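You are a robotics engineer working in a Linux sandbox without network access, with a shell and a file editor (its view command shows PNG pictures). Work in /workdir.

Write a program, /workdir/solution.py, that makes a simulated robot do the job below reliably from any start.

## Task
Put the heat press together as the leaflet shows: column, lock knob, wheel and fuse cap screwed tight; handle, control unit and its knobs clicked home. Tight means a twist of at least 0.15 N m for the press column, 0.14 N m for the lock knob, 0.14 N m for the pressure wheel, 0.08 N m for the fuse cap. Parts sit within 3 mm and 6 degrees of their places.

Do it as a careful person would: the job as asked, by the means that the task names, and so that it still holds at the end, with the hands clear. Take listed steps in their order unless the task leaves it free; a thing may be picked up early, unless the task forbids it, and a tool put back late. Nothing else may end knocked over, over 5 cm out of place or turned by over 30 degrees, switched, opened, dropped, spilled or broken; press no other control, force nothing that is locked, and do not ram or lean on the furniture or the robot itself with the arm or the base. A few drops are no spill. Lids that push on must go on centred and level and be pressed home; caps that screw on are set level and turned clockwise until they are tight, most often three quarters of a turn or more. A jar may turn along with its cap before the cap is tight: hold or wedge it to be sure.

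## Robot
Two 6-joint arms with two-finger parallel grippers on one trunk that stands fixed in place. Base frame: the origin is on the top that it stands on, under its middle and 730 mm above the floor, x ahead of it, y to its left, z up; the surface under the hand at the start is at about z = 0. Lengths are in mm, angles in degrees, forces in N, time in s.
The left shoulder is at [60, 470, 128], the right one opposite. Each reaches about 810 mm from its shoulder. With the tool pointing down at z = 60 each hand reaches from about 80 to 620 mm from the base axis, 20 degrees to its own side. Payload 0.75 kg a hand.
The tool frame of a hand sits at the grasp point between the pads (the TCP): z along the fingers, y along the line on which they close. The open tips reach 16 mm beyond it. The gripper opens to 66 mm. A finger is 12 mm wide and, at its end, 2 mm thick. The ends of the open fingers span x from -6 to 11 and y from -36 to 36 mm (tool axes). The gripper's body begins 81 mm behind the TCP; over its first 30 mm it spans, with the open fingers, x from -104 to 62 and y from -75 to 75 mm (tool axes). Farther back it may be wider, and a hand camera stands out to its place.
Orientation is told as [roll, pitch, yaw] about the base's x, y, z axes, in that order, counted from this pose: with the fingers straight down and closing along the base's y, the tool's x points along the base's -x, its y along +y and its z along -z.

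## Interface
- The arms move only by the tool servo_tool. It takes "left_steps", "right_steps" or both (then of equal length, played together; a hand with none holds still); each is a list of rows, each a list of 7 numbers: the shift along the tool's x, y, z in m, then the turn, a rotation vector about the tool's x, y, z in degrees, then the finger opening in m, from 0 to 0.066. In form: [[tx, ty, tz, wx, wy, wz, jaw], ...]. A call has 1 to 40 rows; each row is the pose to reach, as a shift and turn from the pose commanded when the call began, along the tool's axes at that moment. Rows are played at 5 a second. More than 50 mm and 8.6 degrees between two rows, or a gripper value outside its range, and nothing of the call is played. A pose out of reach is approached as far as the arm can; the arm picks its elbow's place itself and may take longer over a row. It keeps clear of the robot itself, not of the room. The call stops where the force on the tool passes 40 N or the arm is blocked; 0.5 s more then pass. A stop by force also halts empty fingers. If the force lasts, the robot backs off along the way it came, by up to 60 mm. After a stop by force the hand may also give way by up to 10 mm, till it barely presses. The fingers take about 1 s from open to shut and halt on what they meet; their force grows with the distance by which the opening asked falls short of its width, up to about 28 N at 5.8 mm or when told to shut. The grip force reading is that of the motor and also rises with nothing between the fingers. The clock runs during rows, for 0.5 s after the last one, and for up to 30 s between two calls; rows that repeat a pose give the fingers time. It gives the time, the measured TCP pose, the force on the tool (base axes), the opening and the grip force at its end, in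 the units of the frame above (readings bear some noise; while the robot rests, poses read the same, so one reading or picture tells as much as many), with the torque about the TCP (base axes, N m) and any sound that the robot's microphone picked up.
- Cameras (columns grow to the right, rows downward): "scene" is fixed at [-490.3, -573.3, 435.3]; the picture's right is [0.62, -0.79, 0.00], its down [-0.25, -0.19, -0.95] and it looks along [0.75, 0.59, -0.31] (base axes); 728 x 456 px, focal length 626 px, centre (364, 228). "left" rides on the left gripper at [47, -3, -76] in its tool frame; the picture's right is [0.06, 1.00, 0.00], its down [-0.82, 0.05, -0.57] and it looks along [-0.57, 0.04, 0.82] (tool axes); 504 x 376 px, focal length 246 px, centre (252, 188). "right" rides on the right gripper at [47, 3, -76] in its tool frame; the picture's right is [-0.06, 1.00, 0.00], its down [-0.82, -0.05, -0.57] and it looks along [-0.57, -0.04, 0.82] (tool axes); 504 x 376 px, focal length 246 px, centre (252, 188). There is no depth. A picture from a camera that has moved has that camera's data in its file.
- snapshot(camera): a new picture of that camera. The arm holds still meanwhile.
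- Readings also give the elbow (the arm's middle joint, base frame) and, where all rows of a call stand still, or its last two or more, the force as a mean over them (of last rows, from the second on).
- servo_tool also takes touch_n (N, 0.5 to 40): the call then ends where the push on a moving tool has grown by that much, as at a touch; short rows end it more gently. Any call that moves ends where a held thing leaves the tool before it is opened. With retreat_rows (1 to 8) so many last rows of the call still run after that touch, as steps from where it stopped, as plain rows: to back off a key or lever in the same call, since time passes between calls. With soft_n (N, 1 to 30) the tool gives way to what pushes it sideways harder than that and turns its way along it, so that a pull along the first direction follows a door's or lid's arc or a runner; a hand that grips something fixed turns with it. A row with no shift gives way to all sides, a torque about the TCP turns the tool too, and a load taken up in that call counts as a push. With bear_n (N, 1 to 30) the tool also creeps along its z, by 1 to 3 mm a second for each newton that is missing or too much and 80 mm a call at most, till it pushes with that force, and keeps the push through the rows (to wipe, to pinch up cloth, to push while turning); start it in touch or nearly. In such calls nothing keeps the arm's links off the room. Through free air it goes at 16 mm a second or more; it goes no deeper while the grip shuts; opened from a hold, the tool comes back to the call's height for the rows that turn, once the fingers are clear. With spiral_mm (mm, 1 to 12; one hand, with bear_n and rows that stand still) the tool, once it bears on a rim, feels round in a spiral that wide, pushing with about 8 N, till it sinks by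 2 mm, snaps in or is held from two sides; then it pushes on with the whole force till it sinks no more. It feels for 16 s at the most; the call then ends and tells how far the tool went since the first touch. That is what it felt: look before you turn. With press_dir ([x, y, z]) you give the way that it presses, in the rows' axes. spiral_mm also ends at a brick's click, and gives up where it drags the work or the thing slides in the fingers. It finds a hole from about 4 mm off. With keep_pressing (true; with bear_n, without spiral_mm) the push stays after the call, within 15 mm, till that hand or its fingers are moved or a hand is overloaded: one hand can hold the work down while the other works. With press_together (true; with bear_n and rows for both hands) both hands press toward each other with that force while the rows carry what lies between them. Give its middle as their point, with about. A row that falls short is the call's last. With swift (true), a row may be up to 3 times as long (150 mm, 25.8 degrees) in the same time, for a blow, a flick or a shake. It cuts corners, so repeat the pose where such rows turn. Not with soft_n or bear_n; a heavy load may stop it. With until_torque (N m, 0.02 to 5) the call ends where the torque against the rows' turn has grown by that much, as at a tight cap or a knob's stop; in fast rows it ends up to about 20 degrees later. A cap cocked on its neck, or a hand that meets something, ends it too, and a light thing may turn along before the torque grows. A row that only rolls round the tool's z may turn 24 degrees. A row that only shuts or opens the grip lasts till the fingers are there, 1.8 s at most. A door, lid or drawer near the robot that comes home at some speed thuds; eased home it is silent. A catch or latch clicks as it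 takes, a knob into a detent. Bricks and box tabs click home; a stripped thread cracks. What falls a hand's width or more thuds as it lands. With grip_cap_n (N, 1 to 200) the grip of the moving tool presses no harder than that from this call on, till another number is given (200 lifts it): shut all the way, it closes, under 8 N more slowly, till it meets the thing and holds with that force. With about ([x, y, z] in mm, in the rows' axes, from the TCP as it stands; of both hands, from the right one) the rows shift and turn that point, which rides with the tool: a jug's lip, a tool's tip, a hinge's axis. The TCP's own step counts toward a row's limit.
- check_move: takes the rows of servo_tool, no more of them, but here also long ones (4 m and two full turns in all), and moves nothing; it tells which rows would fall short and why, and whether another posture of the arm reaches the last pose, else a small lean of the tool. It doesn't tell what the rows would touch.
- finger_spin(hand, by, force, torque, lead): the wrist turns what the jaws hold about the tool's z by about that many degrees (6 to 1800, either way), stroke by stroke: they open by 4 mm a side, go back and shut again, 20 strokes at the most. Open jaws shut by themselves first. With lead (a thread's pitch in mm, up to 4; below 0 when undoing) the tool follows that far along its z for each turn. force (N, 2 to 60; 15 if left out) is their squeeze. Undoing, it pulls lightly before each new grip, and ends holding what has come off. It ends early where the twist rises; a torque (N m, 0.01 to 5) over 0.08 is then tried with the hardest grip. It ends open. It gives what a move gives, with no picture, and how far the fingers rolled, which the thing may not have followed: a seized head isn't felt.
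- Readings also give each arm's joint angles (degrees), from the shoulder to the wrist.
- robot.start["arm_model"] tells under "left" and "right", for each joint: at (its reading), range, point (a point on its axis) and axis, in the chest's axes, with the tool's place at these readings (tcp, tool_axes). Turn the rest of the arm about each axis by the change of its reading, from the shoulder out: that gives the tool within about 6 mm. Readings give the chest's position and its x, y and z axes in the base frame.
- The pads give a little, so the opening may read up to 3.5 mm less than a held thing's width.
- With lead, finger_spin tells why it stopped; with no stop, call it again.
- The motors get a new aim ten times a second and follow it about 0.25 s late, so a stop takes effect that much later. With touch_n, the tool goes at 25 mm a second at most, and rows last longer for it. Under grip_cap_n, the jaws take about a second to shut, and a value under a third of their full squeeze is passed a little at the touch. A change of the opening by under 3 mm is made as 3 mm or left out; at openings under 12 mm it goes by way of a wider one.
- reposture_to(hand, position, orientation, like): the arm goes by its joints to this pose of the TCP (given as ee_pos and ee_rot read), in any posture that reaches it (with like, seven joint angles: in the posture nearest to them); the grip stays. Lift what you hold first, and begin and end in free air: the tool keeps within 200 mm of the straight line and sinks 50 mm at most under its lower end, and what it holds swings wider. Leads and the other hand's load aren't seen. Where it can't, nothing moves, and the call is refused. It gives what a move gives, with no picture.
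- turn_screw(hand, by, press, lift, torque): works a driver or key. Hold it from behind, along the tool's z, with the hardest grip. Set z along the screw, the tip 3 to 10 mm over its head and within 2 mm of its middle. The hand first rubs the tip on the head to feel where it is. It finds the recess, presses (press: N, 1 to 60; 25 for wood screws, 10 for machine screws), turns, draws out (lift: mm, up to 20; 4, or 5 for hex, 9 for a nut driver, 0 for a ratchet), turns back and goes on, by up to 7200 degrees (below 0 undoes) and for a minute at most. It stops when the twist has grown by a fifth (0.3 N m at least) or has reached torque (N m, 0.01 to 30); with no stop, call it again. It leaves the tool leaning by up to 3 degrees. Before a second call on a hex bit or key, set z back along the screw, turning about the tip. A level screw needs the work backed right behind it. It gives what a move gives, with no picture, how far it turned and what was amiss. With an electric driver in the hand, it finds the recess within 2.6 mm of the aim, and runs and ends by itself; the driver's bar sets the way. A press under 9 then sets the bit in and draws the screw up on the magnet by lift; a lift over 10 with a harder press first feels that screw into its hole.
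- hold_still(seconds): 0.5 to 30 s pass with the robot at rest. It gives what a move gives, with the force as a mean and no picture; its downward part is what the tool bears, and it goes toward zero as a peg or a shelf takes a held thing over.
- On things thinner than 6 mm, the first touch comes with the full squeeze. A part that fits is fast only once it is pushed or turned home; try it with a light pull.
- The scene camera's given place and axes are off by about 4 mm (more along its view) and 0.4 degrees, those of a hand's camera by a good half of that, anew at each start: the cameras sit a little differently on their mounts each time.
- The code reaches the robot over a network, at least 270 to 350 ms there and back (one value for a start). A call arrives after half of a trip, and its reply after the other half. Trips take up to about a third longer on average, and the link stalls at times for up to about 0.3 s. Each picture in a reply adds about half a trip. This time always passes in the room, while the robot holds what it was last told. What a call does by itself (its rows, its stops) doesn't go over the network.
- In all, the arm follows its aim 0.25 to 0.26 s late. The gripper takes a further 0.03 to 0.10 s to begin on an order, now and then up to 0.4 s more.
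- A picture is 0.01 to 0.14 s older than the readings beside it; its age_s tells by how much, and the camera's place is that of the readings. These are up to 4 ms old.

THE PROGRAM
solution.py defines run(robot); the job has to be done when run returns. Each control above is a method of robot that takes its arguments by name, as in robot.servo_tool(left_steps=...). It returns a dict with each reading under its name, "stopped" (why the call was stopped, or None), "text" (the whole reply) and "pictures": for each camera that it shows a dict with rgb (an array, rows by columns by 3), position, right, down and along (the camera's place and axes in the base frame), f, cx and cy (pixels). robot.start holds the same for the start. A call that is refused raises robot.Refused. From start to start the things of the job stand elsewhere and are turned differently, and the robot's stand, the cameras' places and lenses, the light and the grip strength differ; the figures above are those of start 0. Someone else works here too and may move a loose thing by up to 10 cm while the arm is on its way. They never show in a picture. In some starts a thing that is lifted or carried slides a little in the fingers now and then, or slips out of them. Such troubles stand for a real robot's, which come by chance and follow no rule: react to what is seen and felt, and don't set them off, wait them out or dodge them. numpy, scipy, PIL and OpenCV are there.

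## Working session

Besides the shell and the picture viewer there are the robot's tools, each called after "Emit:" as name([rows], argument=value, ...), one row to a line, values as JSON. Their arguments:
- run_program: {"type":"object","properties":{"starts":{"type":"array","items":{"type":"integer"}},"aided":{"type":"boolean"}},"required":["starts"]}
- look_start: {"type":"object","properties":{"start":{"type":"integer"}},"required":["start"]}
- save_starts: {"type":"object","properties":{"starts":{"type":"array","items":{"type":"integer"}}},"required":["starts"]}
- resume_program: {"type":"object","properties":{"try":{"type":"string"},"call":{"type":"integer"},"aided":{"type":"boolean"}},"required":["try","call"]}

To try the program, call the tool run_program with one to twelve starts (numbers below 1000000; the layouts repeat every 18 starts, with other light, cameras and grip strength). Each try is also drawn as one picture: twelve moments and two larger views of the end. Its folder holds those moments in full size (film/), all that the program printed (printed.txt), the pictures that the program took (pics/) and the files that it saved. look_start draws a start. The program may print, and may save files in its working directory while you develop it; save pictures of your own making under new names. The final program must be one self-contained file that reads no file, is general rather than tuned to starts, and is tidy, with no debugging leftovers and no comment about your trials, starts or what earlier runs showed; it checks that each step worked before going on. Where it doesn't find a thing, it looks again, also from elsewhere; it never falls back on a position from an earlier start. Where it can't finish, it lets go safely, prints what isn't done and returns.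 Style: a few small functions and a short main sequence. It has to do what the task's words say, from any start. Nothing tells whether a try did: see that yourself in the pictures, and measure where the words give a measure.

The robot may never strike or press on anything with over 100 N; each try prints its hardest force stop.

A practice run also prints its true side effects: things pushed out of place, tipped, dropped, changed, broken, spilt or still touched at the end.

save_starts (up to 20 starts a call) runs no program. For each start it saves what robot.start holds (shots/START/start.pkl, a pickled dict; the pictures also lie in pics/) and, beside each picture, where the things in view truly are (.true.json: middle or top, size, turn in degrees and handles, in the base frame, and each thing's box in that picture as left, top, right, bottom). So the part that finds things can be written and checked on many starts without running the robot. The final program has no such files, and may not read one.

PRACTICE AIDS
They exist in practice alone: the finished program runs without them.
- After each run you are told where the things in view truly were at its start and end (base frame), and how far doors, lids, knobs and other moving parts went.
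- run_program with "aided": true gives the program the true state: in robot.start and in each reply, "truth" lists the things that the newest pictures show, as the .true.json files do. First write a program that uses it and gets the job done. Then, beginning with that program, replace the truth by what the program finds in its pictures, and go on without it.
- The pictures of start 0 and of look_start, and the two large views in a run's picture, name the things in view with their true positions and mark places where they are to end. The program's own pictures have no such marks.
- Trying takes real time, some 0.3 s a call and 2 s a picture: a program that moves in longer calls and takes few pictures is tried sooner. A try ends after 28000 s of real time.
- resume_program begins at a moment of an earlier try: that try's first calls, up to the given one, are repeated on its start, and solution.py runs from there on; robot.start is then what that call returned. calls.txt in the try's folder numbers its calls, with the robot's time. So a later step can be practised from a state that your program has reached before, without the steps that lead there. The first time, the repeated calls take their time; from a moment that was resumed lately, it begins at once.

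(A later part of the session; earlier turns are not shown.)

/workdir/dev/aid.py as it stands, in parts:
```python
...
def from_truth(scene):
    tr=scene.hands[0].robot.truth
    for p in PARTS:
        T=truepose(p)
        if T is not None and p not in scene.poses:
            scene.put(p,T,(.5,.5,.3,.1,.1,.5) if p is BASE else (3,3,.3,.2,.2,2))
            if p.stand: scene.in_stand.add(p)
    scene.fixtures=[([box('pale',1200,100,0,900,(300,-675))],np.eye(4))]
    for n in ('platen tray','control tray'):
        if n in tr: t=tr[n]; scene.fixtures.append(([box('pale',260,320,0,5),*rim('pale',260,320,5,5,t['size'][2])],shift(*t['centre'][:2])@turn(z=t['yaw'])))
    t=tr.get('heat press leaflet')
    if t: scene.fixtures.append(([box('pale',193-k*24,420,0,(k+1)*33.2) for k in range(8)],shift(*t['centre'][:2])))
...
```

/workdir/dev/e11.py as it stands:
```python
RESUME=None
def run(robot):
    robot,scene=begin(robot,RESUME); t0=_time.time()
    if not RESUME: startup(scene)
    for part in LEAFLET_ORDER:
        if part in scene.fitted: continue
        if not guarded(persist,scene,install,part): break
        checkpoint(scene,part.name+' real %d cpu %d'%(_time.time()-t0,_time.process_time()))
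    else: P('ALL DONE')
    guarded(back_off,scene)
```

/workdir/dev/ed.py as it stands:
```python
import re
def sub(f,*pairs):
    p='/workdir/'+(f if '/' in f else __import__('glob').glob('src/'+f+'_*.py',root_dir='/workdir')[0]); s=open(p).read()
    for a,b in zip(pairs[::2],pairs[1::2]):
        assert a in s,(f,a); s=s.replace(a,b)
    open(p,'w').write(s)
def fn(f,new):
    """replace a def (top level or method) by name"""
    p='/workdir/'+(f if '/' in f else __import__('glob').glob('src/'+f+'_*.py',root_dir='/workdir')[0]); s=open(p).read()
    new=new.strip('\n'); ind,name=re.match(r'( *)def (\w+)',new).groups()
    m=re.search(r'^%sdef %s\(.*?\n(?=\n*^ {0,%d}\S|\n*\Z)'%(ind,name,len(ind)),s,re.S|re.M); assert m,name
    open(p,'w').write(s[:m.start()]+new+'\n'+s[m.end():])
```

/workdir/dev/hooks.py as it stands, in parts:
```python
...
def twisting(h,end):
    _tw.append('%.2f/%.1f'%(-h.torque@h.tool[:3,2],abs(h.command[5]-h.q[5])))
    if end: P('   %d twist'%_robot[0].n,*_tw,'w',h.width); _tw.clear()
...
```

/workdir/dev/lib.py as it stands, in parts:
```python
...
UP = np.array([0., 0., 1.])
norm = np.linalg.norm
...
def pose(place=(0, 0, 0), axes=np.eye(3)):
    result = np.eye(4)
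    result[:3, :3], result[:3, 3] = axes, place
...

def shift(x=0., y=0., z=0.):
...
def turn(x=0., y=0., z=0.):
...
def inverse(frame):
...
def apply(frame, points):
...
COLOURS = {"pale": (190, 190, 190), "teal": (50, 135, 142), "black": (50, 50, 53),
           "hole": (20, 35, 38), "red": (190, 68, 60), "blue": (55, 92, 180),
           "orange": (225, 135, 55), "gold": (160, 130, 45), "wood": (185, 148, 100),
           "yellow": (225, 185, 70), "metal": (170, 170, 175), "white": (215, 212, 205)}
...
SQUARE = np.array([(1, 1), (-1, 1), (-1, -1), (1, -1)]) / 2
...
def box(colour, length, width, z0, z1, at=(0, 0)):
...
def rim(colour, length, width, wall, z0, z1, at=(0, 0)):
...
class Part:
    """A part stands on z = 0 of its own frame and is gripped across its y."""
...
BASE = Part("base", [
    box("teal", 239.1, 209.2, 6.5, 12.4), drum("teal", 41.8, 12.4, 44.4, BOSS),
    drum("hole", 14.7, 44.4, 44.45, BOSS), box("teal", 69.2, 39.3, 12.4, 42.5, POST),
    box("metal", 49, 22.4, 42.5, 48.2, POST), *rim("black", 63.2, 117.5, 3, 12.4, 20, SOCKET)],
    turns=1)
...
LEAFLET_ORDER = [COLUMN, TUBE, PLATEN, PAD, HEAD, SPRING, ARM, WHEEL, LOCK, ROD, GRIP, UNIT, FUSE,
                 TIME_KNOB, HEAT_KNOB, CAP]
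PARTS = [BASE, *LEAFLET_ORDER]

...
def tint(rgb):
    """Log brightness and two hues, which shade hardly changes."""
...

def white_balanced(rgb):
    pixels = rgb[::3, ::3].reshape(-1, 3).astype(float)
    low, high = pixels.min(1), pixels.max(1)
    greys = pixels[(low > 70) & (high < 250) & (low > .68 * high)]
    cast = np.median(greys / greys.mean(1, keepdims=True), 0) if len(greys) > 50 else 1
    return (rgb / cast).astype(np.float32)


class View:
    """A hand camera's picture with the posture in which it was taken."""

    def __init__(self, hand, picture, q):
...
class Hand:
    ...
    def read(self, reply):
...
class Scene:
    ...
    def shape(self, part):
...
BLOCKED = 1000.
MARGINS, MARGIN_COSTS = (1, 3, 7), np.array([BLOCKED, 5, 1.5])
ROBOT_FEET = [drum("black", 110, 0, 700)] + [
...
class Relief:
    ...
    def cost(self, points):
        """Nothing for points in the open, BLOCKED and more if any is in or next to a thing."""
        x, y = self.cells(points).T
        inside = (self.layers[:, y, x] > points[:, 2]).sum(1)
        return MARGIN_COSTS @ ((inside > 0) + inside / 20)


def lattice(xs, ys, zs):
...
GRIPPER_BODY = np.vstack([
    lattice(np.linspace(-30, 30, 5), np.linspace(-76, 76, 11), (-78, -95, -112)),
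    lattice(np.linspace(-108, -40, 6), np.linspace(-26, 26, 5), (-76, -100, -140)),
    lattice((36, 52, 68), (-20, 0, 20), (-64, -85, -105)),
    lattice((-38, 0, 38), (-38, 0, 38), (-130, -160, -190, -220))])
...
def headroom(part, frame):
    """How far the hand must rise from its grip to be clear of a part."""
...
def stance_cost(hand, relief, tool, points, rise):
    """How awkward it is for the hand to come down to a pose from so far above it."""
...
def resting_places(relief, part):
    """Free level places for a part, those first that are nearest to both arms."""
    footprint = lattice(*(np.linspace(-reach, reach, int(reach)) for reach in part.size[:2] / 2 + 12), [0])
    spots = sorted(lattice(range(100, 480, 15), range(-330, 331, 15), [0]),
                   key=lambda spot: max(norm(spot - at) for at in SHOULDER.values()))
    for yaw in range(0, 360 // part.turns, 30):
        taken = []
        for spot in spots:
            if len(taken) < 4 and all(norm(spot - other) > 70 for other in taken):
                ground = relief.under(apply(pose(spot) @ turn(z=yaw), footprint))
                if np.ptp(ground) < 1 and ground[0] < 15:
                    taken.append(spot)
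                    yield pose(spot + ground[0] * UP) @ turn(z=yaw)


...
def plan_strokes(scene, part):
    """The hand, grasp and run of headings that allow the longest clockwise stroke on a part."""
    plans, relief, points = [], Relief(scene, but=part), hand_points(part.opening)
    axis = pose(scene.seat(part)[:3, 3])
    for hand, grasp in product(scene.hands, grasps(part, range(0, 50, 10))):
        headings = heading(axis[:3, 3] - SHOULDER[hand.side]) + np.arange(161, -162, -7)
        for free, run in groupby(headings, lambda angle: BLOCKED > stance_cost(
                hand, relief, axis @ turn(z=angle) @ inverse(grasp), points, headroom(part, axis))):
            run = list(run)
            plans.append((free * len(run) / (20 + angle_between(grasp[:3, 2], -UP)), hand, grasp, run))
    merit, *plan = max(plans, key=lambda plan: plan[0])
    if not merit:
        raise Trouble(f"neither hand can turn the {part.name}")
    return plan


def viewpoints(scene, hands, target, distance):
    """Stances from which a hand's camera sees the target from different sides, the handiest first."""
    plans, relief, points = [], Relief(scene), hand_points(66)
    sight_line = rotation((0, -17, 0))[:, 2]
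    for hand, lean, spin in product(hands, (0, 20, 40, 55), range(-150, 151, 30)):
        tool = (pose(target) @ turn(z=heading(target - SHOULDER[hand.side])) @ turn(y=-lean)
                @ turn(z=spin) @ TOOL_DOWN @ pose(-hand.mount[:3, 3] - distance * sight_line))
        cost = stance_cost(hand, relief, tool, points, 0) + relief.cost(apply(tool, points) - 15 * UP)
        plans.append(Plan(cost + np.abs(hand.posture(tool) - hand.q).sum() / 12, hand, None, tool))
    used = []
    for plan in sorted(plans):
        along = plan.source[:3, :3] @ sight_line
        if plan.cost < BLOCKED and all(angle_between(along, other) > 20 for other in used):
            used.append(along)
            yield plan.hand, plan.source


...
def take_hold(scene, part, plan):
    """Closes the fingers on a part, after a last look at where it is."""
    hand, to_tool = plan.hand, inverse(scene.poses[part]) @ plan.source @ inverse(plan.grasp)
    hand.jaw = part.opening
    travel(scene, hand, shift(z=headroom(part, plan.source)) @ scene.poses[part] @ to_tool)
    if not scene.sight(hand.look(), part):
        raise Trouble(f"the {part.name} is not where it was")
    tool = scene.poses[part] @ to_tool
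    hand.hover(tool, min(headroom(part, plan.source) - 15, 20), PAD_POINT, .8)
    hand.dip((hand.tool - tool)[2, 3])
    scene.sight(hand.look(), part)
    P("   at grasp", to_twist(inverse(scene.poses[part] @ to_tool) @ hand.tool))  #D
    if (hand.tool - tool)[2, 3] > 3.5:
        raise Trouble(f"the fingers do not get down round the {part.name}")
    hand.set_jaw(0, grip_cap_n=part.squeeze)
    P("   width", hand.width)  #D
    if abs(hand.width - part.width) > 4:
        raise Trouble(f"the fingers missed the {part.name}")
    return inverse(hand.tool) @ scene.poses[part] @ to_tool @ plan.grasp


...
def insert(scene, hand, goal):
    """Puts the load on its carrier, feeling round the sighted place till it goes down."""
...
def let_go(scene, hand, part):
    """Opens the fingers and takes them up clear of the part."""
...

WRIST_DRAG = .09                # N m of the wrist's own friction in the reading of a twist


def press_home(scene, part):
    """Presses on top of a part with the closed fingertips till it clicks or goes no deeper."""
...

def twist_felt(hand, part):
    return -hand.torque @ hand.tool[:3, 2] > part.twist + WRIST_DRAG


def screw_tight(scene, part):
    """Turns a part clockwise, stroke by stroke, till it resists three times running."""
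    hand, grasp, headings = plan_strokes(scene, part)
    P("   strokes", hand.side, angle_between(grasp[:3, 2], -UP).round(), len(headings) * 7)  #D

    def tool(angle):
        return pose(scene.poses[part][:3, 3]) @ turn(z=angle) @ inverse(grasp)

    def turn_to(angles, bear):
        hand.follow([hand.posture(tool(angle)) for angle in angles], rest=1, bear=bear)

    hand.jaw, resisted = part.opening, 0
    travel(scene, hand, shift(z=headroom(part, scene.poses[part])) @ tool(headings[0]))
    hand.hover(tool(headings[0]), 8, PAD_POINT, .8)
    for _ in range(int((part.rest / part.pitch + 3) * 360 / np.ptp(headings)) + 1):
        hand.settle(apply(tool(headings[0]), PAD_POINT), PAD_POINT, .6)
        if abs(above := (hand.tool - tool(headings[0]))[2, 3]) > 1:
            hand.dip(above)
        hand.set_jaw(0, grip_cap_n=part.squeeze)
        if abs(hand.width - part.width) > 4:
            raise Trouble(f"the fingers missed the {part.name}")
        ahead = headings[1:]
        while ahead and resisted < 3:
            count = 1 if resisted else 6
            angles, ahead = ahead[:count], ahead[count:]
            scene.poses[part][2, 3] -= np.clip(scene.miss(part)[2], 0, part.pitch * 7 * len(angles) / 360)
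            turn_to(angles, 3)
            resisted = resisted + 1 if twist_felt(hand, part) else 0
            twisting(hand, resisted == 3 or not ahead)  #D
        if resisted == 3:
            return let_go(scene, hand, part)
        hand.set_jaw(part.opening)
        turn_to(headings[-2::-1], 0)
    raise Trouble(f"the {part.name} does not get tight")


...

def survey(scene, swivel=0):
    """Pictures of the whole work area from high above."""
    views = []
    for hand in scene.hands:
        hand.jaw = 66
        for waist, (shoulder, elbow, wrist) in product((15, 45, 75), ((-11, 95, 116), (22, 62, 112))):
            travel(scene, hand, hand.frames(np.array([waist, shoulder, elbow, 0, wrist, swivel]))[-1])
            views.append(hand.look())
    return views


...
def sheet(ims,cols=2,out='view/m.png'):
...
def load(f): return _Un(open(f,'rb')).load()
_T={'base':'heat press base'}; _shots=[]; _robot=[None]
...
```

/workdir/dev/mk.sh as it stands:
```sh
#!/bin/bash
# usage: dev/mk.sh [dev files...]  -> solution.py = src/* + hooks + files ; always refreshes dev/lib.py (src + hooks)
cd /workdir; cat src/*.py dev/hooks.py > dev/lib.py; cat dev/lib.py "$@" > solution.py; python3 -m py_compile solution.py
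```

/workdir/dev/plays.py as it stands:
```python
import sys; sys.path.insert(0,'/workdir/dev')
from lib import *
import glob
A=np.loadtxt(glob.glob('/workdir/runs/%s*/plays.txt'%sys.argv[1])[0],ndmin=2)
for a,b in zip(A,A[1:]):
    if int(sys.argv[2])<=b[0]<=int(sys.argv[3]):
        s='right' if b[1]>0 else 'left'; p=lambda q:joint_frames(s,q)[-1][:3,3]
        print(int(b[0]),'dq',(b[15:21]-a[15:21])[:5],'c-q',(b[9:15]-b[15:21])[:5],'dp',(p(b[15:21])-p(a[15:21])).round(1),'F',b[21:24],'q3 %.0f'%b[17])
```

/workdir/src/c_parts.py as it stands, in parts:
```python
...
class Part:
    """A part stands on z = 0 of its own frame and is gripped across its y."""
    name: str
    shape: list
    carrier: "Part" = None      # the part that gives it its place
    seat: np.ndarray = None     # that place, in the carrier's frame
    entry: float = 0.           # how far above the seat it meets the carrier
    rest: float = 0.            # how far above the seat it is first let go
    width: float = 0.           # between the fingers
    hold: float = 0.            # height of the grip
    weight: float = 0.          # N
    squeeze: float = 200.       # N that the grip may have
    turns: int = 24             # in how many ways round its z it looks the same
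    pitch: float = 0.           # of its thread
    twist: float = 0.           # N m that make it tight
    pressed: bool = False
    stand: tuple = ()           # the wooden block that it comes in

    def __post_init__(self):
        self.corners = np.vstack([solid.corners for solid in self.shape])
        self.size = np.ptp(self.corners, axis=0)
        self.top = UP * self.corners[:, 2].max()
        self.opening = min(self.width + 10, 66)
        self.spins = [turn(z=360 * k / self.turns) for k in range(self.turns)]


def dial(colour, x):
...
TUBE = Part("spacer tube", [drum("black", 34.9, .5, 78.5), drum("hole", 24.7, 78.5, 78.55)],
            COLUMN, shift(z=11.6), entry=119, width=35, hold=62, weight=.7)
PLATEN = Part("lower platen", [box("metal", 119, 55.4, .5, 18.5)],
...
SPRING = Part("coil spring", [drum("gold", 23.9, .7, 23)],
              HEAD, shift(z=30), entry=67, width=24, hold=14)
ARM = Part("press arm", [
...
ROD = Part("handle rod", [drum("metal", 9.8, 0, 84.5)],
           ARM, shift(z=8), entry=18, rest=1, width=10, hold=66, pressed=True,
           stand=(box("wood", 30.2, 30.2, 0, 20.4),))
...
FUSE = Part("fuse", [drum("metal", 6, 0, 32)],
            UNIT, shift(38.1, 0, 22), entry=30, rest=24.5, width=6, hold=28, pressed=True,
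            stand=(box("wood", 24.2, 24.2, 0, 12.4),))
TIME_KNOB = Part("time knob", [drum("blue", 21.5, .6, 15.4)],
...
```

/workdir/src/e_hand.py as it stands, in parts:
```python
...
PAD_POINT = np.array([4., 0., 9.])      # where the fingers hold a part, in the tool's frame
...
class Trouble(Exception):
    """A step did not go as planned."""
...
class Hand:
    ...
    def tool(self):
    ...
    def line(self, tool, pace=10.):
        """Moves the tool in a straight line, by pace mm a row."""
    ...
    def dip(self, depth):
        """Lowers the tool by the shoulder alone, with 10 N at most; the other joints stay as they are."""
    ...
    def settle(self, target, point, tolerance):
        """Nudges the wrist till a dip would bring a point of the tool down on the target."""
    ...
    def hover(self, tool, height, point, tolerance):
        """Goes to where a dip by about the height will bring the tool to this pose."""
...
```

```bash
cd /workdir && awk '/CHECKPOINT spacer/,/TROUBLE 273/' runs/030_start0/out.txt | cut -c1-170; sed -i "s#'/workdir/runs/%s\*/plays.txt'#'/workdir/runs/%s*/plays.txt'#; s#A=np.loadtxt(glob.glob(\(.*\))\[0\]#A=np.loadtxt(sorted(glob.glob(\1))[0]#" dev/plays.py; python3 dev/plays.py 030_start0 265 272 | cut -c1-160; echo; awk '/CHECKPOINT spacer/,/TROUBLE 236/' runs/030_start8/out.txt | cut -c1-170; echo; grep -E "strokes|twist" runs/030_start4/out.txt | head -22 | cut -c1-230; grep -E "strokes|twist" runs/030_start0/out.txt runs/030_start8/out.txt -h | cut -c1-200
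```

```text
== CHECKPOINT spacer tube real 401 cpu 10 call 260
 262 see lower platen q0.98 n141 d[ 1.5  0.4  1.1 -0.  -0.2 -0.5] err [ 0.2 -1.6 -0.4] tilt 0/0.1
 264 see lower platen q0.72 n142 d[-0.7 -0.5 -1.  -0.   0.  -0. ] err [ 0.1 -1.3 -0.5] tilt 0/0.0
##### lower platen left cost 8 lean 0 True
 266 see lower platen q0.83 n163 d[-1.2  0.1  0.4  0.   0.2 -0. ] err [ 0.1 -1.  -0.5] tilt 0/0.0
   settle 1.7 1.2 0.4
   [270 servo_tool t=601.0] stopped in row 11 (left hand): the force on the tool passed its limit at 46 N (the readings are from after the stop); the commanded pose is no
 273 see lower platen q0.88 n160 d[-0.5 -1.5  0.6  0.1 -0.   0.1] err [ 2.1 -0.7 -0.4] tilt 0/0.1
   at grasp [ -2.54   9.91 -12.86  -3.22  -0.24   0.47]
!!!!! TROUBLE 273 the fingers do not get down round the lower platen
265 dq [  2.18  10.8    8.92   0.33 -20.15] c-q [-0.06  0.24 -0.2  -0.02 -0.02] dp [ 11.5  -9.8 -75.1] F [-1.   1.4  4.6] q3 149
267 dq [-0.12  0.52  3.08 -0.81 -8.76] c-q [-0.37  0.    0.12  0.22 -0.22] dp [  9.8   0.5 -14.1] F [0.5 1.1 4.3] q3 152
268 dq [0.16 0.02 0.   0.39 0.54] c-q [-0.16 -0.29 -0.33 -0.25 -0.08] dp [-2.2 -1.1 -0.2] F [-4.4  1.1  1.2] q3 152
269 dq [ 0.12 -0.05 -0.   -0.42 -0.1 ] c-q [-0.12 -0.22 -0.33 -0.02 -0.  ] dp [0.6 0.6 0.2] F [-1.5  1.7 -2. ] q3 152
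272 dq [ 0.26  2.03 -0.78 -0.19  0.49] c-q [ 0.    0.68 -0.31  0.   -0.03] dp [ 0.4 -0.4 -3.2] F [-6.3 -0.6 11.2] q3 151

== CHECKPOINT spacer tube real 373 cpu 8 call 232
 234 see lower platen q0.94 n86 d[-1.   0.7 -1.5  0.   0.  -0.3] err [ 0.2  0.9 -0.6] tilt 0/0.0
 236 see lower platen q0.99 n141 d[ 0.7 -0.   0.9 -0.  -0.1 -0. ] err [ 0.3  0.7 -0.5] tilt 0/0.0
!!!!! TROUBLE 236 neither hand can take the lower platen to its place

   strokes left 20.0 119
   103 twist -0.03/0.7 0.01/0.1 -0.02/0.2 w 23.4
   111 twist -0.02/0.0 0.02/0.1 0.01/0.0 w 23.4
   120 twist -0.01/0.1 -0.01/0.4 -0.04/0.0 w 23.2
   127 twist -0.06/0.2 0.01/0.5 0.01/0.2 w 23.2
   134 twist -0.03/0.4 0.01/0.3 -0.01/0.0 w 23.2
   147 twist -0.06/0.4 -0.04/0.1 -0.02/0.0 w 23.2
   159 twist -0.04/0.2 -0.01/0.6 -0.01/0.1 w 23.2
   168 twist -0.04/0.3 0.02/0.3 0.00/0.3 w 23.2
   178 twist -0.05/0.0 -0.04/0.1 0.02/0.5 w 23.2
   186 twist -0.05/0.2 0.05/0.5 0.04/0.2 w 23.2
   194 twist -0.09/0.4 -0.00/0.4 0.01/0.3 w 23.2
   205 twist -0.02/0.2 0.04/0.5 -0.02/0.5 w 23.2
   214 twist -0.02/0.4 0.37/1.9 0.19/1.1 0.25/1.3 w 23.4
   230 twist 0.06/0.9 0.13/0.7 0.18/1.0 0.08/0.3 w 23.4
   246 twist 0.22/1.3 0.35/1.4 0.18/1.4 0.29/1.4 w 23.4
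   262 twist 0.05/0.7 0.09/1.1 0.20/0.8 0.22/1.1 w 23.4
   279 twist 0.28/1.8 0.15/1.6 0.18/1.0 0.26/1.3 w 23.4
   295 twist -0.00/0.4 0.09/1.1 0.17/1.1 0.25/1.4 w 23.4
   311 twist 0.10/1.0 0.19/1.3 0.18/1.1 0.24/1.2 w 23.4
   323 twist 0.02/0.6 0.15/1.1 0.26/1.4 0.13/0.6 0.24/1.3 w 23.4
   339 twist 0.22/1.3 0.37/1.5 0.20/1.2 0.26/1.2 w 23.4
   strokes left 0.0 329
   98 twist 0.07/0.1 0.04/0.1 0.02/0.3 0.04/0.1 0.07/0.1 0.06/0.4 0.03/0.0 0.06/0.1 w 23.1
   113 twist 0.05/0.3 0.10/0.4 0.04/0.2 0.10/0.3 0.05/0.0 0.09/0.5 0.06/0.4 0.05/0.3 w 23.1
   127 twist -0.00/0.3 0.08/0.3 0.07/0.5 0.08/0.0 0.03/0.3 0.09/0.4 0.04/0.6 0.04/0.5 w 23.3
   142 twist 0.02/0.1 0.02/0.4 0.06/0.2 0.08/0.6 0.09/0.6 0.05/0.1 0.04/0.4 0.04/0.1 w 23.3
   163 twist 0.03/0.5 0.03/0.2 0.03/0.0 0.25/1.3 0.17/1.1 0.31/1.4 0.16/0.5 0.25/0.6 0.36/0.9 0.35/1.2 w 23.5
   strokes left 0.0 329
   102 twist 0.03/0.3 0.09/0.4 0.11/0.4 0.08/0.4 0.06/0.4 0.01/0.1 0.10/0.2 0.06/0.2 w 23.2
   115 twist 0.04/0.3 0.03/0.3 0.06/0.1 0.11/0.5 0.03/0.0 0.04/0.3 0.05/0.0 0.11/0.4 w 23.4
   128 twist 0.10/0.0 0.07/0.4 0.08/0.4 0.05/0.3 0.05/0.3 0.08/0.2 0.05/0.2 0.09/0.2 w 23.2
   142 twist 0.09/0.3 0.05/0.6 0.05/0.3 0.09/0.6 0.06/0.3 0.09/0.3 0.02/0.3 0.04/0.2 w 23.2
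   160 twist 0.06/0.2 0.03/0.1 0.10/0.2 0.43/1.5 0.28/1.3 0.16/0.9 0.26/1.2 0.21/1.3 0.17/0.5 0.27/0.7 0.31/1.3 w 23.2
   168 twist 0.27/1.4 w 23.2
```

```bash
cd /workdir && grep -B4 -A3 SLID runs/030_start[04]/out.txt -h | cut -c1-150; python3 - <<'E'
import sys; sys.path.insert(0,'dev')
from lib import *
views,cal,truth=load('runs/030_start4/survey.pkl')
sheet([np.clip(v.image,0,255).astype(np.uint8)[::-1,::-1] for v in views],3)
print(views[0].hand.errors,views[-1].hand.errors); print([k for k in truth])
E
```

```text
   at grasp [ 0.77  1.42 -0.21  0.88  0.59  0.05]
   width 34.1
 183 load spacer tube q0.69 n152 d[ 1.5 -0.3  0.2 -0.6 -1.3  0.1] err [ 0.7 -1.3 -0. ] tilt 0/1.6
 185 load spacer tube q0.67 n155 d[-2.3  0.6  0.1  0.4  2.1 -0.1] err [ 0.3 -0.1 -0. ] tilt 0/0.8
   SLID 0.6447368421052632 0.7987012987012987
 187 load spacer tube q0.80 n153 d[-0.   0.1  1.2  0.1 -0.9 -0. ] err [-0.8 -0.5  1. ] tilt 1/0.8
 187 see base q0.98 n231 d[-0.1 -0.4  0.2 -0.  -0.  -0.1] err [-0.2 -0.3 -0.5] tilt 0/0.0
 187 see press column q0.00 n0 d[0. 0. 0. 0. 0. 0.] err [-0.2 -0.6  0.2] tilt 0/0.0
--
   settle 1.6 1.1 0.7
 67 see press column q0.79 n207 d[-0.2 -0.9  2.1 -0.  -0.   0. ] err [-0.6 -1.4  0. ] tilt 0/0.1
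   at grasp [ 0.76  0.25 -0.23  0.25  0.37 -0.48]
   width 23.2
   SLID 0.553030303030303 0.7089552238805971
 69 load press column q0.71 n133 d[-1.1  0.3  1.4 -0.1 -0.1  0.1] err [-0.6 -1.2  2.2] tilt 0/0.2
 71 load press column q0.82 n133 d[ 0.6 -0.  -0.   0.  -0.3  0. ] err [-1.6 -0.9  2.3] tilt 0/0.2
 73 load press column q0.66 n134 d[-0.1  0.1  0.   0.   0.1 -0. ] err [-2.2  0.1  1.9] tilt 1/0.6
[ 0.52  0.2   0.24 -1.3  -0.93  5.13 -0.74 -1.06 -1.74 -0.15 -0.5  -0.13 -0.1   1.94  1.96 -0.09  0.15 -0.21] [ 0.33  0.05  0.32 -1.57  0.33 -0.5   2.48  1.03 -0.03  0.16 -0.19  0.08 -0.69 -0.31  0.11 -0.31 -0.12 -0.07]
['heat press base', 'lower platen', 'silicone pad', 'heater head', 'coil spring', 'spacer tube', 'press arm', 'fuse', 'press column', 'lock knob', 'pressure wheel', 'handle rod', 'handle grip', 'control unit', 'heat knob', 'fuse cap', 'time knob', 'heat press leaflet', 'platen tray']
```

View /workdir/view/m.png

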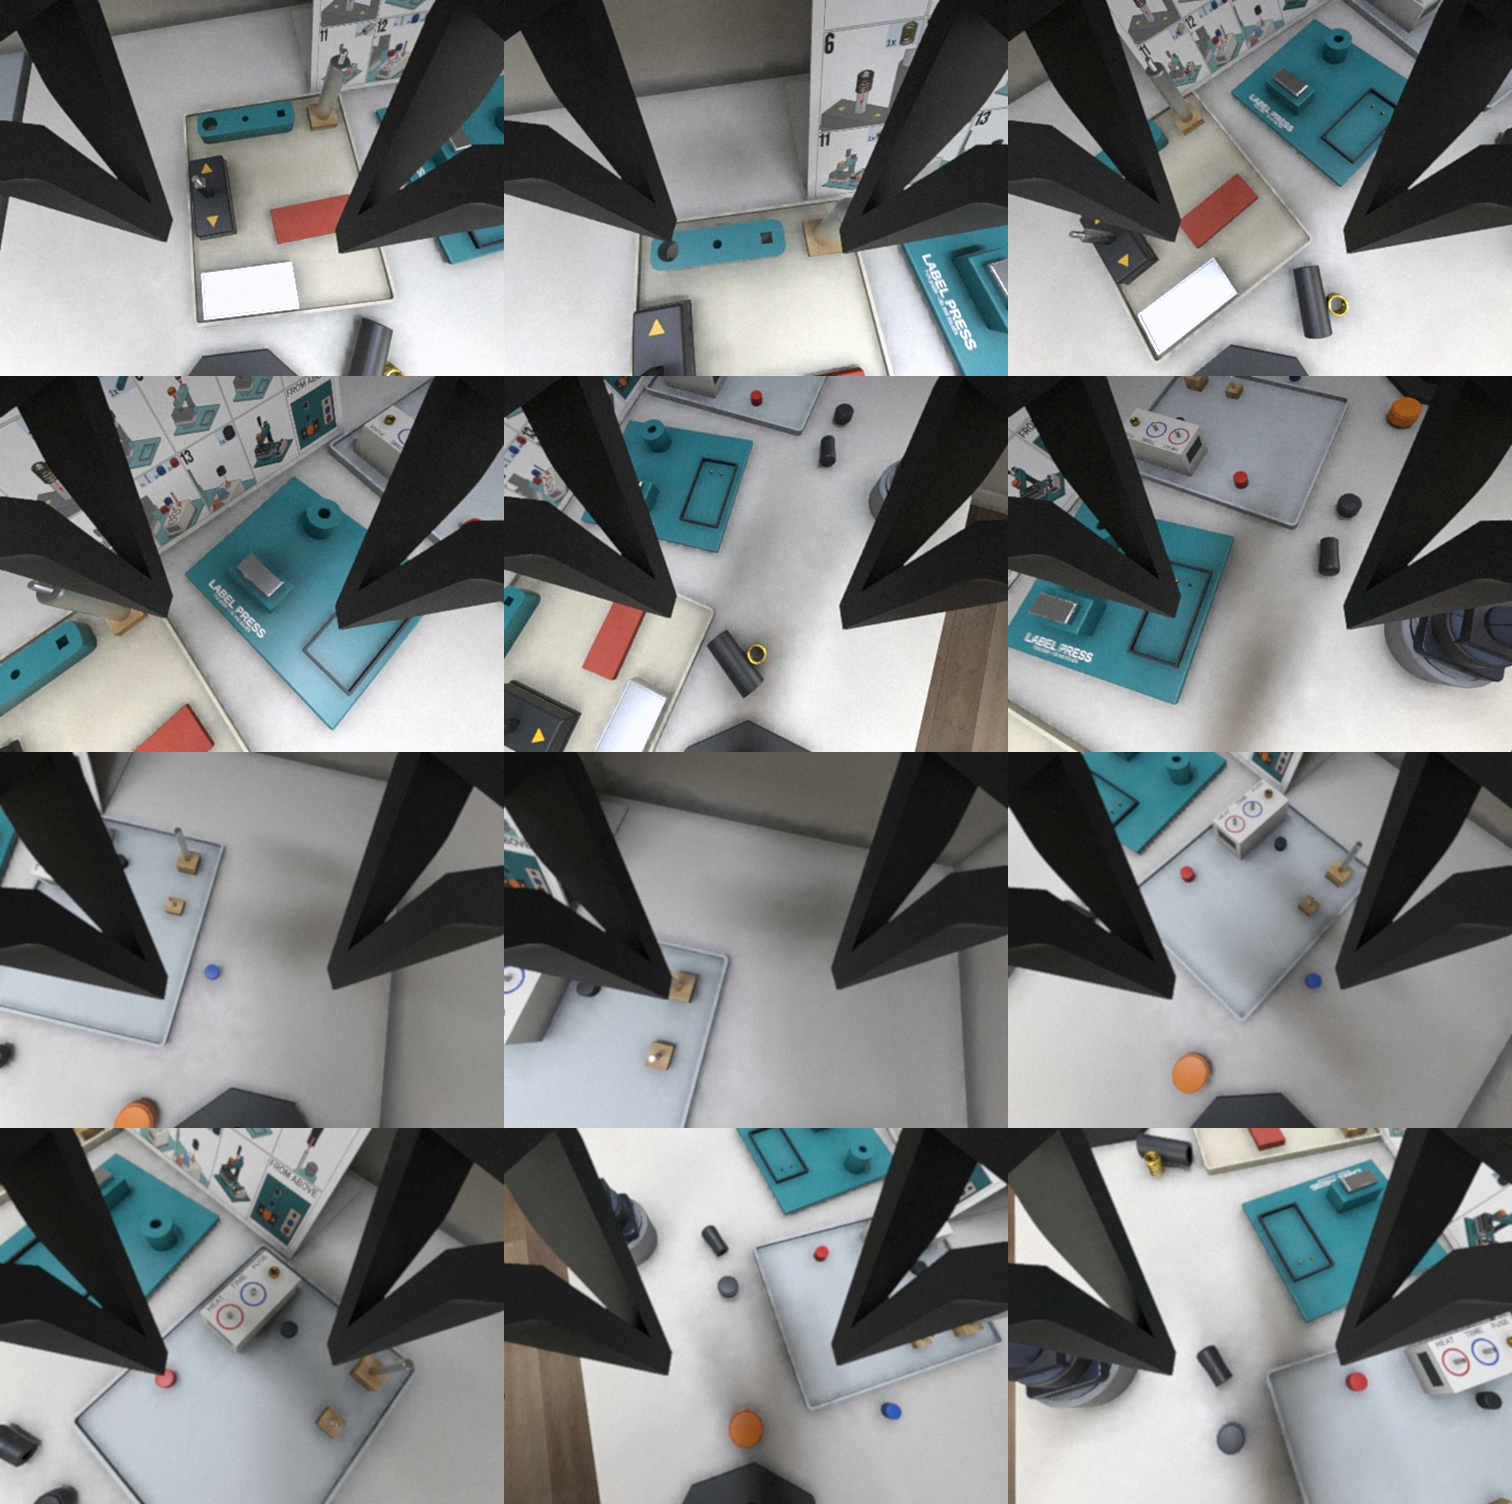

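```bash
cd /workdir && python3 - <<'E'
import sys; sys.path.insert(0,'dev')
from ed import *
sub('g','MARGINS, MARGIN_COSTS = (1, 3, 7), np.array([BLOCKED, 5, 1.5])','''GRAZING = 150.
# What it costs to come within so many cells of a thing and so many mm below its top.
MARGINS, DEPTHS, MARGIN_COSTS = (0, 0, 1, 3, 7), np.c_[[9, 0, 0, 0, 0]], np.array([BLOCKED, GRAZING, 30, 5, 1.5])''',
'inside = (self.layers[:, y, x] > points[:, 2]).sum(1)','inside = (self.layers[:, y, x] > points[:, 2] + DEPTHS).sum(1)',
'BLOCKED and more if any is in or next to a thing','BLOCKED and more if any is deep in a thing',
'''    lattice(np.linspace(-30, 30, 5), np.linspace(-76, 76, 11), (-78, -95, -112)),
    lattice(np.linspace(-108, -40, 6), np.linspace(-26, 26, 5), (-76, -100, -140)),
    lattice((36, 52, 68), (-20, 0, 20), (-64, -85, -105)),''','''    lattice(np.linspace(-32, 32, 7), np.linspace(-78, 78, 16), (-76, -95, -112)),
    lattice(np.linspace(-110, -40, 8), np.linspace(-28, 28, 6), (-74, -100, -140)),
    lattice(np.linspace(36, 70, 4), np.linspace(-22, 22, 5), (-62, -85, -105)),''',
'lambda angle: BLOCKED > stance_cost(','lambda angle: GRAZING > stance_cost(','if plan.cost < BLOCKED and all','if plan.cost < GRAZING + 50 and all',
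'range(-330, 331, 15)','range(-270, 271, 15)')
sub('h','''    hand.hover(tool, min(headroom(part, plan.source) - 15, 20), PAD_POINT, .8)
    hand.dip((hand.tool - tool)[2, 3])
''','''    hand.hover(shift(z=headroom(part, plan.source) - 14) @ tool, 0, PAD_POINT, 1.2)
    if hand.line(shift(z=3) @ tool, pace=3) or (hand.tool - tool)[2, 3] > 8:
        raise Trouble(f"the fingers do not get down round the {part.name}")
    hand.settle(apply(tool, PAD_POINT), PAD_POINT, .8)
    hand.dip((hand.tool - tool)[2, 3])
''','''    if (hand.tool - tool)[2, 3] > 3.5:
        raise Trouble(f"the fingers do not get down round the {part.name}")
''','',
'''WRIST_DRAG = .09                # N m of the wrist's own friction in the reading of a twist


''','',
'''def twist_felt(hand, part):
    return -hand.torque @ hand.tool[:3, 2] > part.twist + WRIST_DRAG
''','''def resistance(twists):
    """The last twists that were read, less the wrist's own friction."""
    return np.array(twists[-4:]) - np.clip(np.median(twists), .03, .08)
''',
'till it resists three times running','till the fingers slip on it',
'hand.jaw, resisted = part.opening, 0','hand.jaw, twists = part.opening, [0.]',
'''        while ahead and resisted < 3:
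            count = 1 if resisted else 6
''','''        while ahead:
            count = 1 if resistance(twists)[-2:].max() > .09 else 6
''',
'''            resisted = resisted + 1 if twist_felt(hand, part) else 0
            twisting(hand, resisted == 3 or not ahead)  #D
        if resisted == 3:
            return let_go(scene, hand, part)
''','''            twists.append(-hand.torque @ hand.tool[:3, 2])
            twisting(hand, not ahead)  #D
            if (resistance(twists) > .09).sum() > 2 and resistance(twists).max() > part.twist + .02:
                twisting(hand, True)  #D
                return let_go(scene, hand, part)
''')
sub('c','''    pitch: float = 0. ''','''    reversible: bool = False    # whether it is the same end for end
    pitch: float = 0. ''',
'''        self.spins = [turn(z=360 * k / self.turns) for k in range(self.turns)]
''','''        self.spins = [turn(z=360 * k / self.turns) for k in range(self.turns)]
        self.spins += [pose(self.top) @ turn(y=180) @ spin for spin in self.spins if self.reversible]
''','width=35, hold=62, weight=.7)','width=35, hold=62, weight=.7, reversible=True)','width=24, hold=14)','width=24, hold=14, reversible=True)',
'width=10, hold=66, pressed=True,','width=10, hold=66, pressed=True, reversible=True,','width=6, hold=28, pressed=True,\n            stand','width=6, hold=28, pressed=True,\n            reversible=True, stand')
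import json
for k in range(18):
    T={}
    import glob
    for f in glob.glob('shots/%d/pics/*.true.json'%k):
        d=json.load(open(f)); T.update({t['name']:t for t in d.get('things',d)})
    g=lambda n:T[n]['centre'][:2] if n in T else None
    print(k,'base',g('heat press base'),'leaf',g('heat press leaflet'),'trays',g('platen tray'),g('control tray'),[(n,t['centre'][:2]) for n,t in T.items() if t['centre'][0]>490 and 'leaf' not in n and t['centre'][0]<700 and abs(t['centre'][1])<700],[(n,t['tilt']) for n,t in T.items() if 1<t['tilt']<80])
E
dev/mk.sh dev/aid.py dev/e11.py
```

```text
0 base [263.0, 98.0] leaf None trays None None [] []
1 base [341.0, 156.0] leaf None trays None None [] []
2 base [315.0, 45.0] leaf None trays None [350.0, -250.0] [] [('lock knob', 3)]
3 base [333.0, 125.0] leaf None trays None None [] []
4 base [366.0, 92.0] leaf None trays None None [] []
5 base [294.0, 35.0] leaf None trays None None [('time knob', [544.0, -382.0])] []
6 base [330.0, 112.0] leaf None trays None None [] [('pressure wheel', 2)]
7 base [316.0, 32.0] leaf None trays None None [] []
8 base [348.0, 76.0] leaf None trays None None [] []
9 base [346.0, 66.0] leaf None trays None [350.0, -250.0] [] []
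10 base [366.0, 57.0] leaf None trays None None [] [('pressure wheel', 3)]
11 base [357.0, 31.0] leaf None trays None None [] []
12 base [299.0, 4.0] leaf [615.0, -5.0] trays None None [] []
13 base [348.0, 66.0] leaf None trays None None [] []
14 base [327.0, 22.0] leaf None trays None [350.0, -250.0] [] []
15 base [351.0, -70.0] leaf None trays None None [] []
16 base [281.0, -12.0] leaf None trays None None [] [('pressure wheel', 3)]
17 base [362.0, 66.0] leaf None trays None None [] [('lock knob', 16)]
```

```bash
cd /workdir && python3 - <<'E'
import sys; sys.path.insert(0,'dev')
from ed import *
sub('c','PARTS = [BASE, *LEAFLET_ORDER]','''TRAYS = [Part("tray", [box("pale", 320, 260, 0, 5), *rim("pale", 320, 260, 4, 5, 22)], turns=2)
         for _ in range(2)]
PARTS = [BASE, *LEAFLET_ORDER, *TRAYS]''')
fn('d','''
def white_balanced(rgb):
    """The picture with its greys made neutral and about as bright as the table."""
    pixels = rgb[::3, ::3].reshape(-1, 3).astype(float)
    low, high = pixels.min(1), pixels.max(1)
    greys = pixels[(low > 70) & (high < 250) & (low > .68 * high)]
    if len(greys) < 50:
        return rgb.astype(np.float32)
    cast = np.median(greys / greys.mean(1, keepdims=True), 0)
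    return (rgb / cast / np.clip(np.percentile(greys, 60) / 195, .75, 1.2)).astype(np.float32)
''')
s=open('src/i_find.py').read()
s=s.replace('def survey(','''CHART_SIZE = (320, 620)
CHART_TO_TABLE = np.array([[2., 0, -40], [0, 2, -620], [0, 0, 1]])
TELLING_COLOURS = ["pale", "teal", "black", "red", "blue", "orange", "gold", "wood"]


def colour_share(tints, colour):
    """From 0 to 1, how much rather each tint is this colour than another."""
    likeness = {name: np.exp(-30 * norm(tints - tint(COLOURS[name]), axis=-1)) for name in TELLING_COLOURS}
    return likeness[colour] / sum(likeness.values())


def chart(views, height, colour):
    """What the views agree on in the level plane at a height: a colour, and the run of edges."""
    total, weights = 0, .3
    for view in views:
        to_camera = inverse(view.camera) @ shift(z=height)
        lens = np.c_[np.diag([view.focal] * 2), view.centre]
        plane = np.vstack([lens, UP]) @ to_camera[:3, [0, 1, 3]] @ CHART_TO_TABLE

        def flat(image):
            return cv2.warpPerspective(image, plane, CHART_SIZE, flags=cv2.INTER_LINEAR | cv2.WARP_INVERSE_MAP)

        depth = np.tensordot(plane[2, 1::-1], np.indices(CHART_SIZE[::-1]), 1) + plane[2, 2]
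        weight = cv2.erode(flat(1 - view.hidden), np.ones((5, 5))) * (depth > 0) / (1 + (depth / 450) ** 4)
        tints = tint(view.image)
        dx, dy = (cv2.Sobel(flat(tints), -1, *order) / 4 for order in ((1, 0), (0, 1)))
        strength = (dx * dx + dy * dy).sum(2) + .025 ** 2
        share = flat(colour_share(tints, colour)) if colour in TELLING_COLOURS[1:] else 0 * strength
        total += weight * np.array([share, (dx * dx - dy * dy).sum(2) / strength, 2 * (dx * dy).sum(2) / strength])
        weights += weight
    return (total / weights).astype(np.float32)


def stencils(outline):
    """The patterns that a thing with this outline leaves in the three layers of a chart."""
    half = int(norm(outline, axis=1).max() / 2) + 5
    inside = np.zeros((8 * half + 4,) * 2, np.float32)
    cv2.fillConvexPoly(inside, cv2.convexHull((2 * outline + 4 * half + 1.5).round().astype(np.int32)), 1)
    inside = cv2.resize(inside, None, fx=.25, fy=.25, interpolation=cv2.INTER_AREA)
    around = cv2.dilate(inside, cv2.getStructuringElement(cv2.MORPH_ELLIPSE, (7, 7))) - inside
    dy, dx = np.gradient(cv2.GaussianBlur(inside, (0, 0), .8))
    strength = (dx * dx + dy * dy).sum()
    return inside / inside.sum() - around / around.sum(), (dx * dx - dy * dy) / strength, 2 * dx * dy / strength


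def proposals(views, shape, attitude, turns, free):
    """The likeliest poses of a shape that rests in some attitude, each with its score."""
    hulls = [apply(attitude, solid.corners) for solid in shape]
    areas = [np.prod(np.ptp(hull[:, :2], axis=0)) for hull in hulls]
    main = shape[np.argmax(areas)]
    corners = np.vstack([hull for solid, hull in zip(shape, hulls) if solid.colour == main.colour])
    radii = norm(corners[:, :2], axis=1)
    layers = chart(views, corners[radii > .98 * radii.max(), 2].max() + 2, main.colour)
    yaws = np.arange(0, 360 / turns, min(170 / radii.max(), 15))
    scores = np.array([sum(cv2.filter2D(layer, -1, stencil) for layer, stencil in
                           zip(layers, stencils(apply(turn(z=yaw), corners)[:, :2]))) for yaw in yaws])
    best = scores.max(0) * free
    rows, columns = np.nonzero((best == cv2.dilate(best, np.ones((9, 9)))) & (best > .1))
    for row, column in sorted(zip(rows, columns), key=lambda cell: -best[cell])[:4]:
        x, y, _ = CHART_TO_TABLE @ (column, row, 1)
        yield best[row, column], shift(x, y) @ turn(z=yaws[scores[:, row, column].argmax()])


def survey(''')
open('src/i_find.py','w').write(s)
E
dev/mk.sh dev/aid.py dev/e11.py; cat > dev/det0.py <<'E'
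import sys,time; sys.path.insert(0,'dev')
from lib import *
import lib
for run in sys.argv[1:]:
    views,cal,truth=load('runs/%s/survey.pkl'%run)
    for v in views+cal: v.image=white_balanced(v.image)
    print(run)
    for p in PARTS[:-1]:
        t=truth.get(lib._T.get(p.name,p.name)) or truth.get('platen tray'); t0=time.time()
        lying=t['tilt']>60
        att=shift(z=p.size[0]/2)@turn(y=90)@pose(-p.top/2) if lying else np.eye(4)
        turns=4 if p.stand else 2 if lying or p.turns<4 else 360
        c=list(proposals(views,p.shape+list(p.stand),att,turns,1))
        print('%-15s %.1fs'%(p.name,time.time()-t0),'  '.join('%.2f(%.0f)'%(s,norm(T[:2,3]-t['centre'][:2])) for s,T in c))
E
python3 dev/det0.py 030_start4 030_start0 030_start8
```

```text
030_start4
base            5.2s 1.52(2)  1.06(16)  0.89(40)  0.75(57)
press column    1.2s 0.96(581)  0.86(2)  0.56(721)  0.55(585)
spacer tube     2.4s 1.06(1)  0.67(770)  0.66(780)  0.65(724)
lower platen    1.8s 0.76(353)  0.68(1)  0.64(129)  0.52(142)
silicone pad    2.1s 1.57(1)  0.61(250)  0.50(333)  0.48(176)
heater head     2.0s 0.82(0)  0.78(627)  0.73(146)  0.72(12)
coil spring     0.8s 0.92(2)  0.66(402)  0.61(676)  0.60(437)
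press arm       2.6s 1.30(2)  0.63(332)  0.63(355)  0.57(302)
pressure wheel  0.9s 1.31(1)  0.40(890)  0.39(880)  0.36(784)
lock knob       0.8s 1.01(3)  0.93(694)  0.64(89)  0.58(453)
handle rod      1.1s 1.08(1)  0.80(78)  0.62(587)  0.54(667)
handle grip     1.4s 1.23(2)  0.79(72)  0.77(370)  0.73(359)
control unit    1.7s 0.51(1)  0.47(605)  0.43(595)  0.43(245)
fuse            1.1s 1.27(1)  0.70(71)  0.67(594)  0.63(630)
time knob       0.7s 1.46(2)  0.79(251)  0.57(678)  0.55(226)
heat knob       0.7s 1.45(0)  0.80(250)  0.64(498)  0.58(410)
fuse cap        0.8s 0.93(1)  0.81(657)  0.75(319)  0.74(228)
tray            7.2s 0.41(12)  0.38(46)  0.38(289)  0.37(596)
030_start0
base            5.1s 1.46(1)  0.88(24)  0.83(22)  0.81(21)
press column    1.2s 0.94(580)  0.82(1)  0.59(583)  0.53(601)
spacer tube     0.8s 1.16(1)  0.53(800)  0.49(369)  0.48(677)
lower platen    1.8s 0.79(358)  0.70(3)  0.61(171)  0.53(83)
silicone pad    2.3s 1.49(2)  0.66(339)  0.57(172)  0.54(168)
heater head     2.1s 0.82(614)  0.79(5)  0.73(19)  0.70(79)
coil spring     0.8s 0.83(3)  0.71(435)  0.56(395)  0.53(465)
press arm       2.7s 1.41(4)  0.55(467)  0.52(432)  0.51(351)
pressure wheel  0.7s 1.29(1)  0.41(746)  0.40(657)  0.39(339)
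lock knob       0.8s 1.12(0)  0.97(637)  0.71(334)  0.63(64)
handle rod      1.1s 0.95(3)  0.83(80)  0.65(583)  0.60(573)
handle grip     1.4s 1.33(1)  0.86(77)  0.74(557)  0.67(627)
control unit    1.7s 0.52(559)  0.51(560)  0.50(1)  0.49(591)
fuse            1.1s 1.26(1)  0.68(680)  0.63(591)  0.54(81)
time knob       0.8s 1.37(3)  0.71(282)  0.64(742)  0.55(136)
heat knob       0.8s 1.34(1)  0.76(281)  0.64(467)  0.63(569)
fuse cap        0.7s 1.02(2)  0.84(347)  0.80(701)  0.72(140)Traceback (most recent call last):
  File "/workdir/dev/det0.py", line 10, in <module>
    lying=t['tilt']>60
          ~^^^^^^^^
TypeError: 'NoneType' object is not subscriptable
```

```bash
cd /workdir && python3 - <<'E'
import sys,time; sys.path.insert(0,'dev')
from lib import *
ims=[]
for run in ('030_start4','030_start8'):
    views,cal,truth=load('runs/%s/survey.pkl'%run)
    for v in views+cal: v.image=white_balanced(v.image)
    print([truth.get(n) for n in ('platen tray','control tray')])
    for h in (2,20):
        L=chart(views,h,'black'); m=np.hypot(L[1],L[2]); a=np.arctan2(L[2],L[1])
        im=cv2.cvtColor(np.dstack([(a/np.pi*90)%180,m*0+255,np.clip(m*300,0,255)]).astype(np.uint8),cv2.COLOR_HSV2RGB)
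        for n in ('platen tray','control tray'):
            if n in truth:
                for c in SQUARE*(320,260)+truth[n]['centre'][:2]: cv2.circle(im,(int((c[0]+40)/2),int((c[1]+620)/2)),2,(255,255,255),-1)
        ims.append(cv2.resize(im,None,fx=1.2,fy=1.2))
sheet(ims,4)
E
```

```text
[{'name': 'platen tray', 'centre': [358.0, 388.0, 10.0], 'size': [260.0, 320.0, 19.0], 'yaw': -90.0, 'tilt': 0, 'foot_top_z': [0.0, 19.0]}, None]
[{'name': 'platen tray', 'centre': [350.0, 390.0, 10.0], 'size': [260.0, 320.0, 19.0], 'yaw': -90.0, 'tilt': 0, 'foot_top_z': [0.0, 19.0]}, {'name': 'control tray', 'centre': [350.0, -200.0, 13.0], 'size': [260.0, 320.0, 25.0], 'yaw': -90.0, 'tilt': 0, 'foot_top_z': [0.0, 25.0]}]
```

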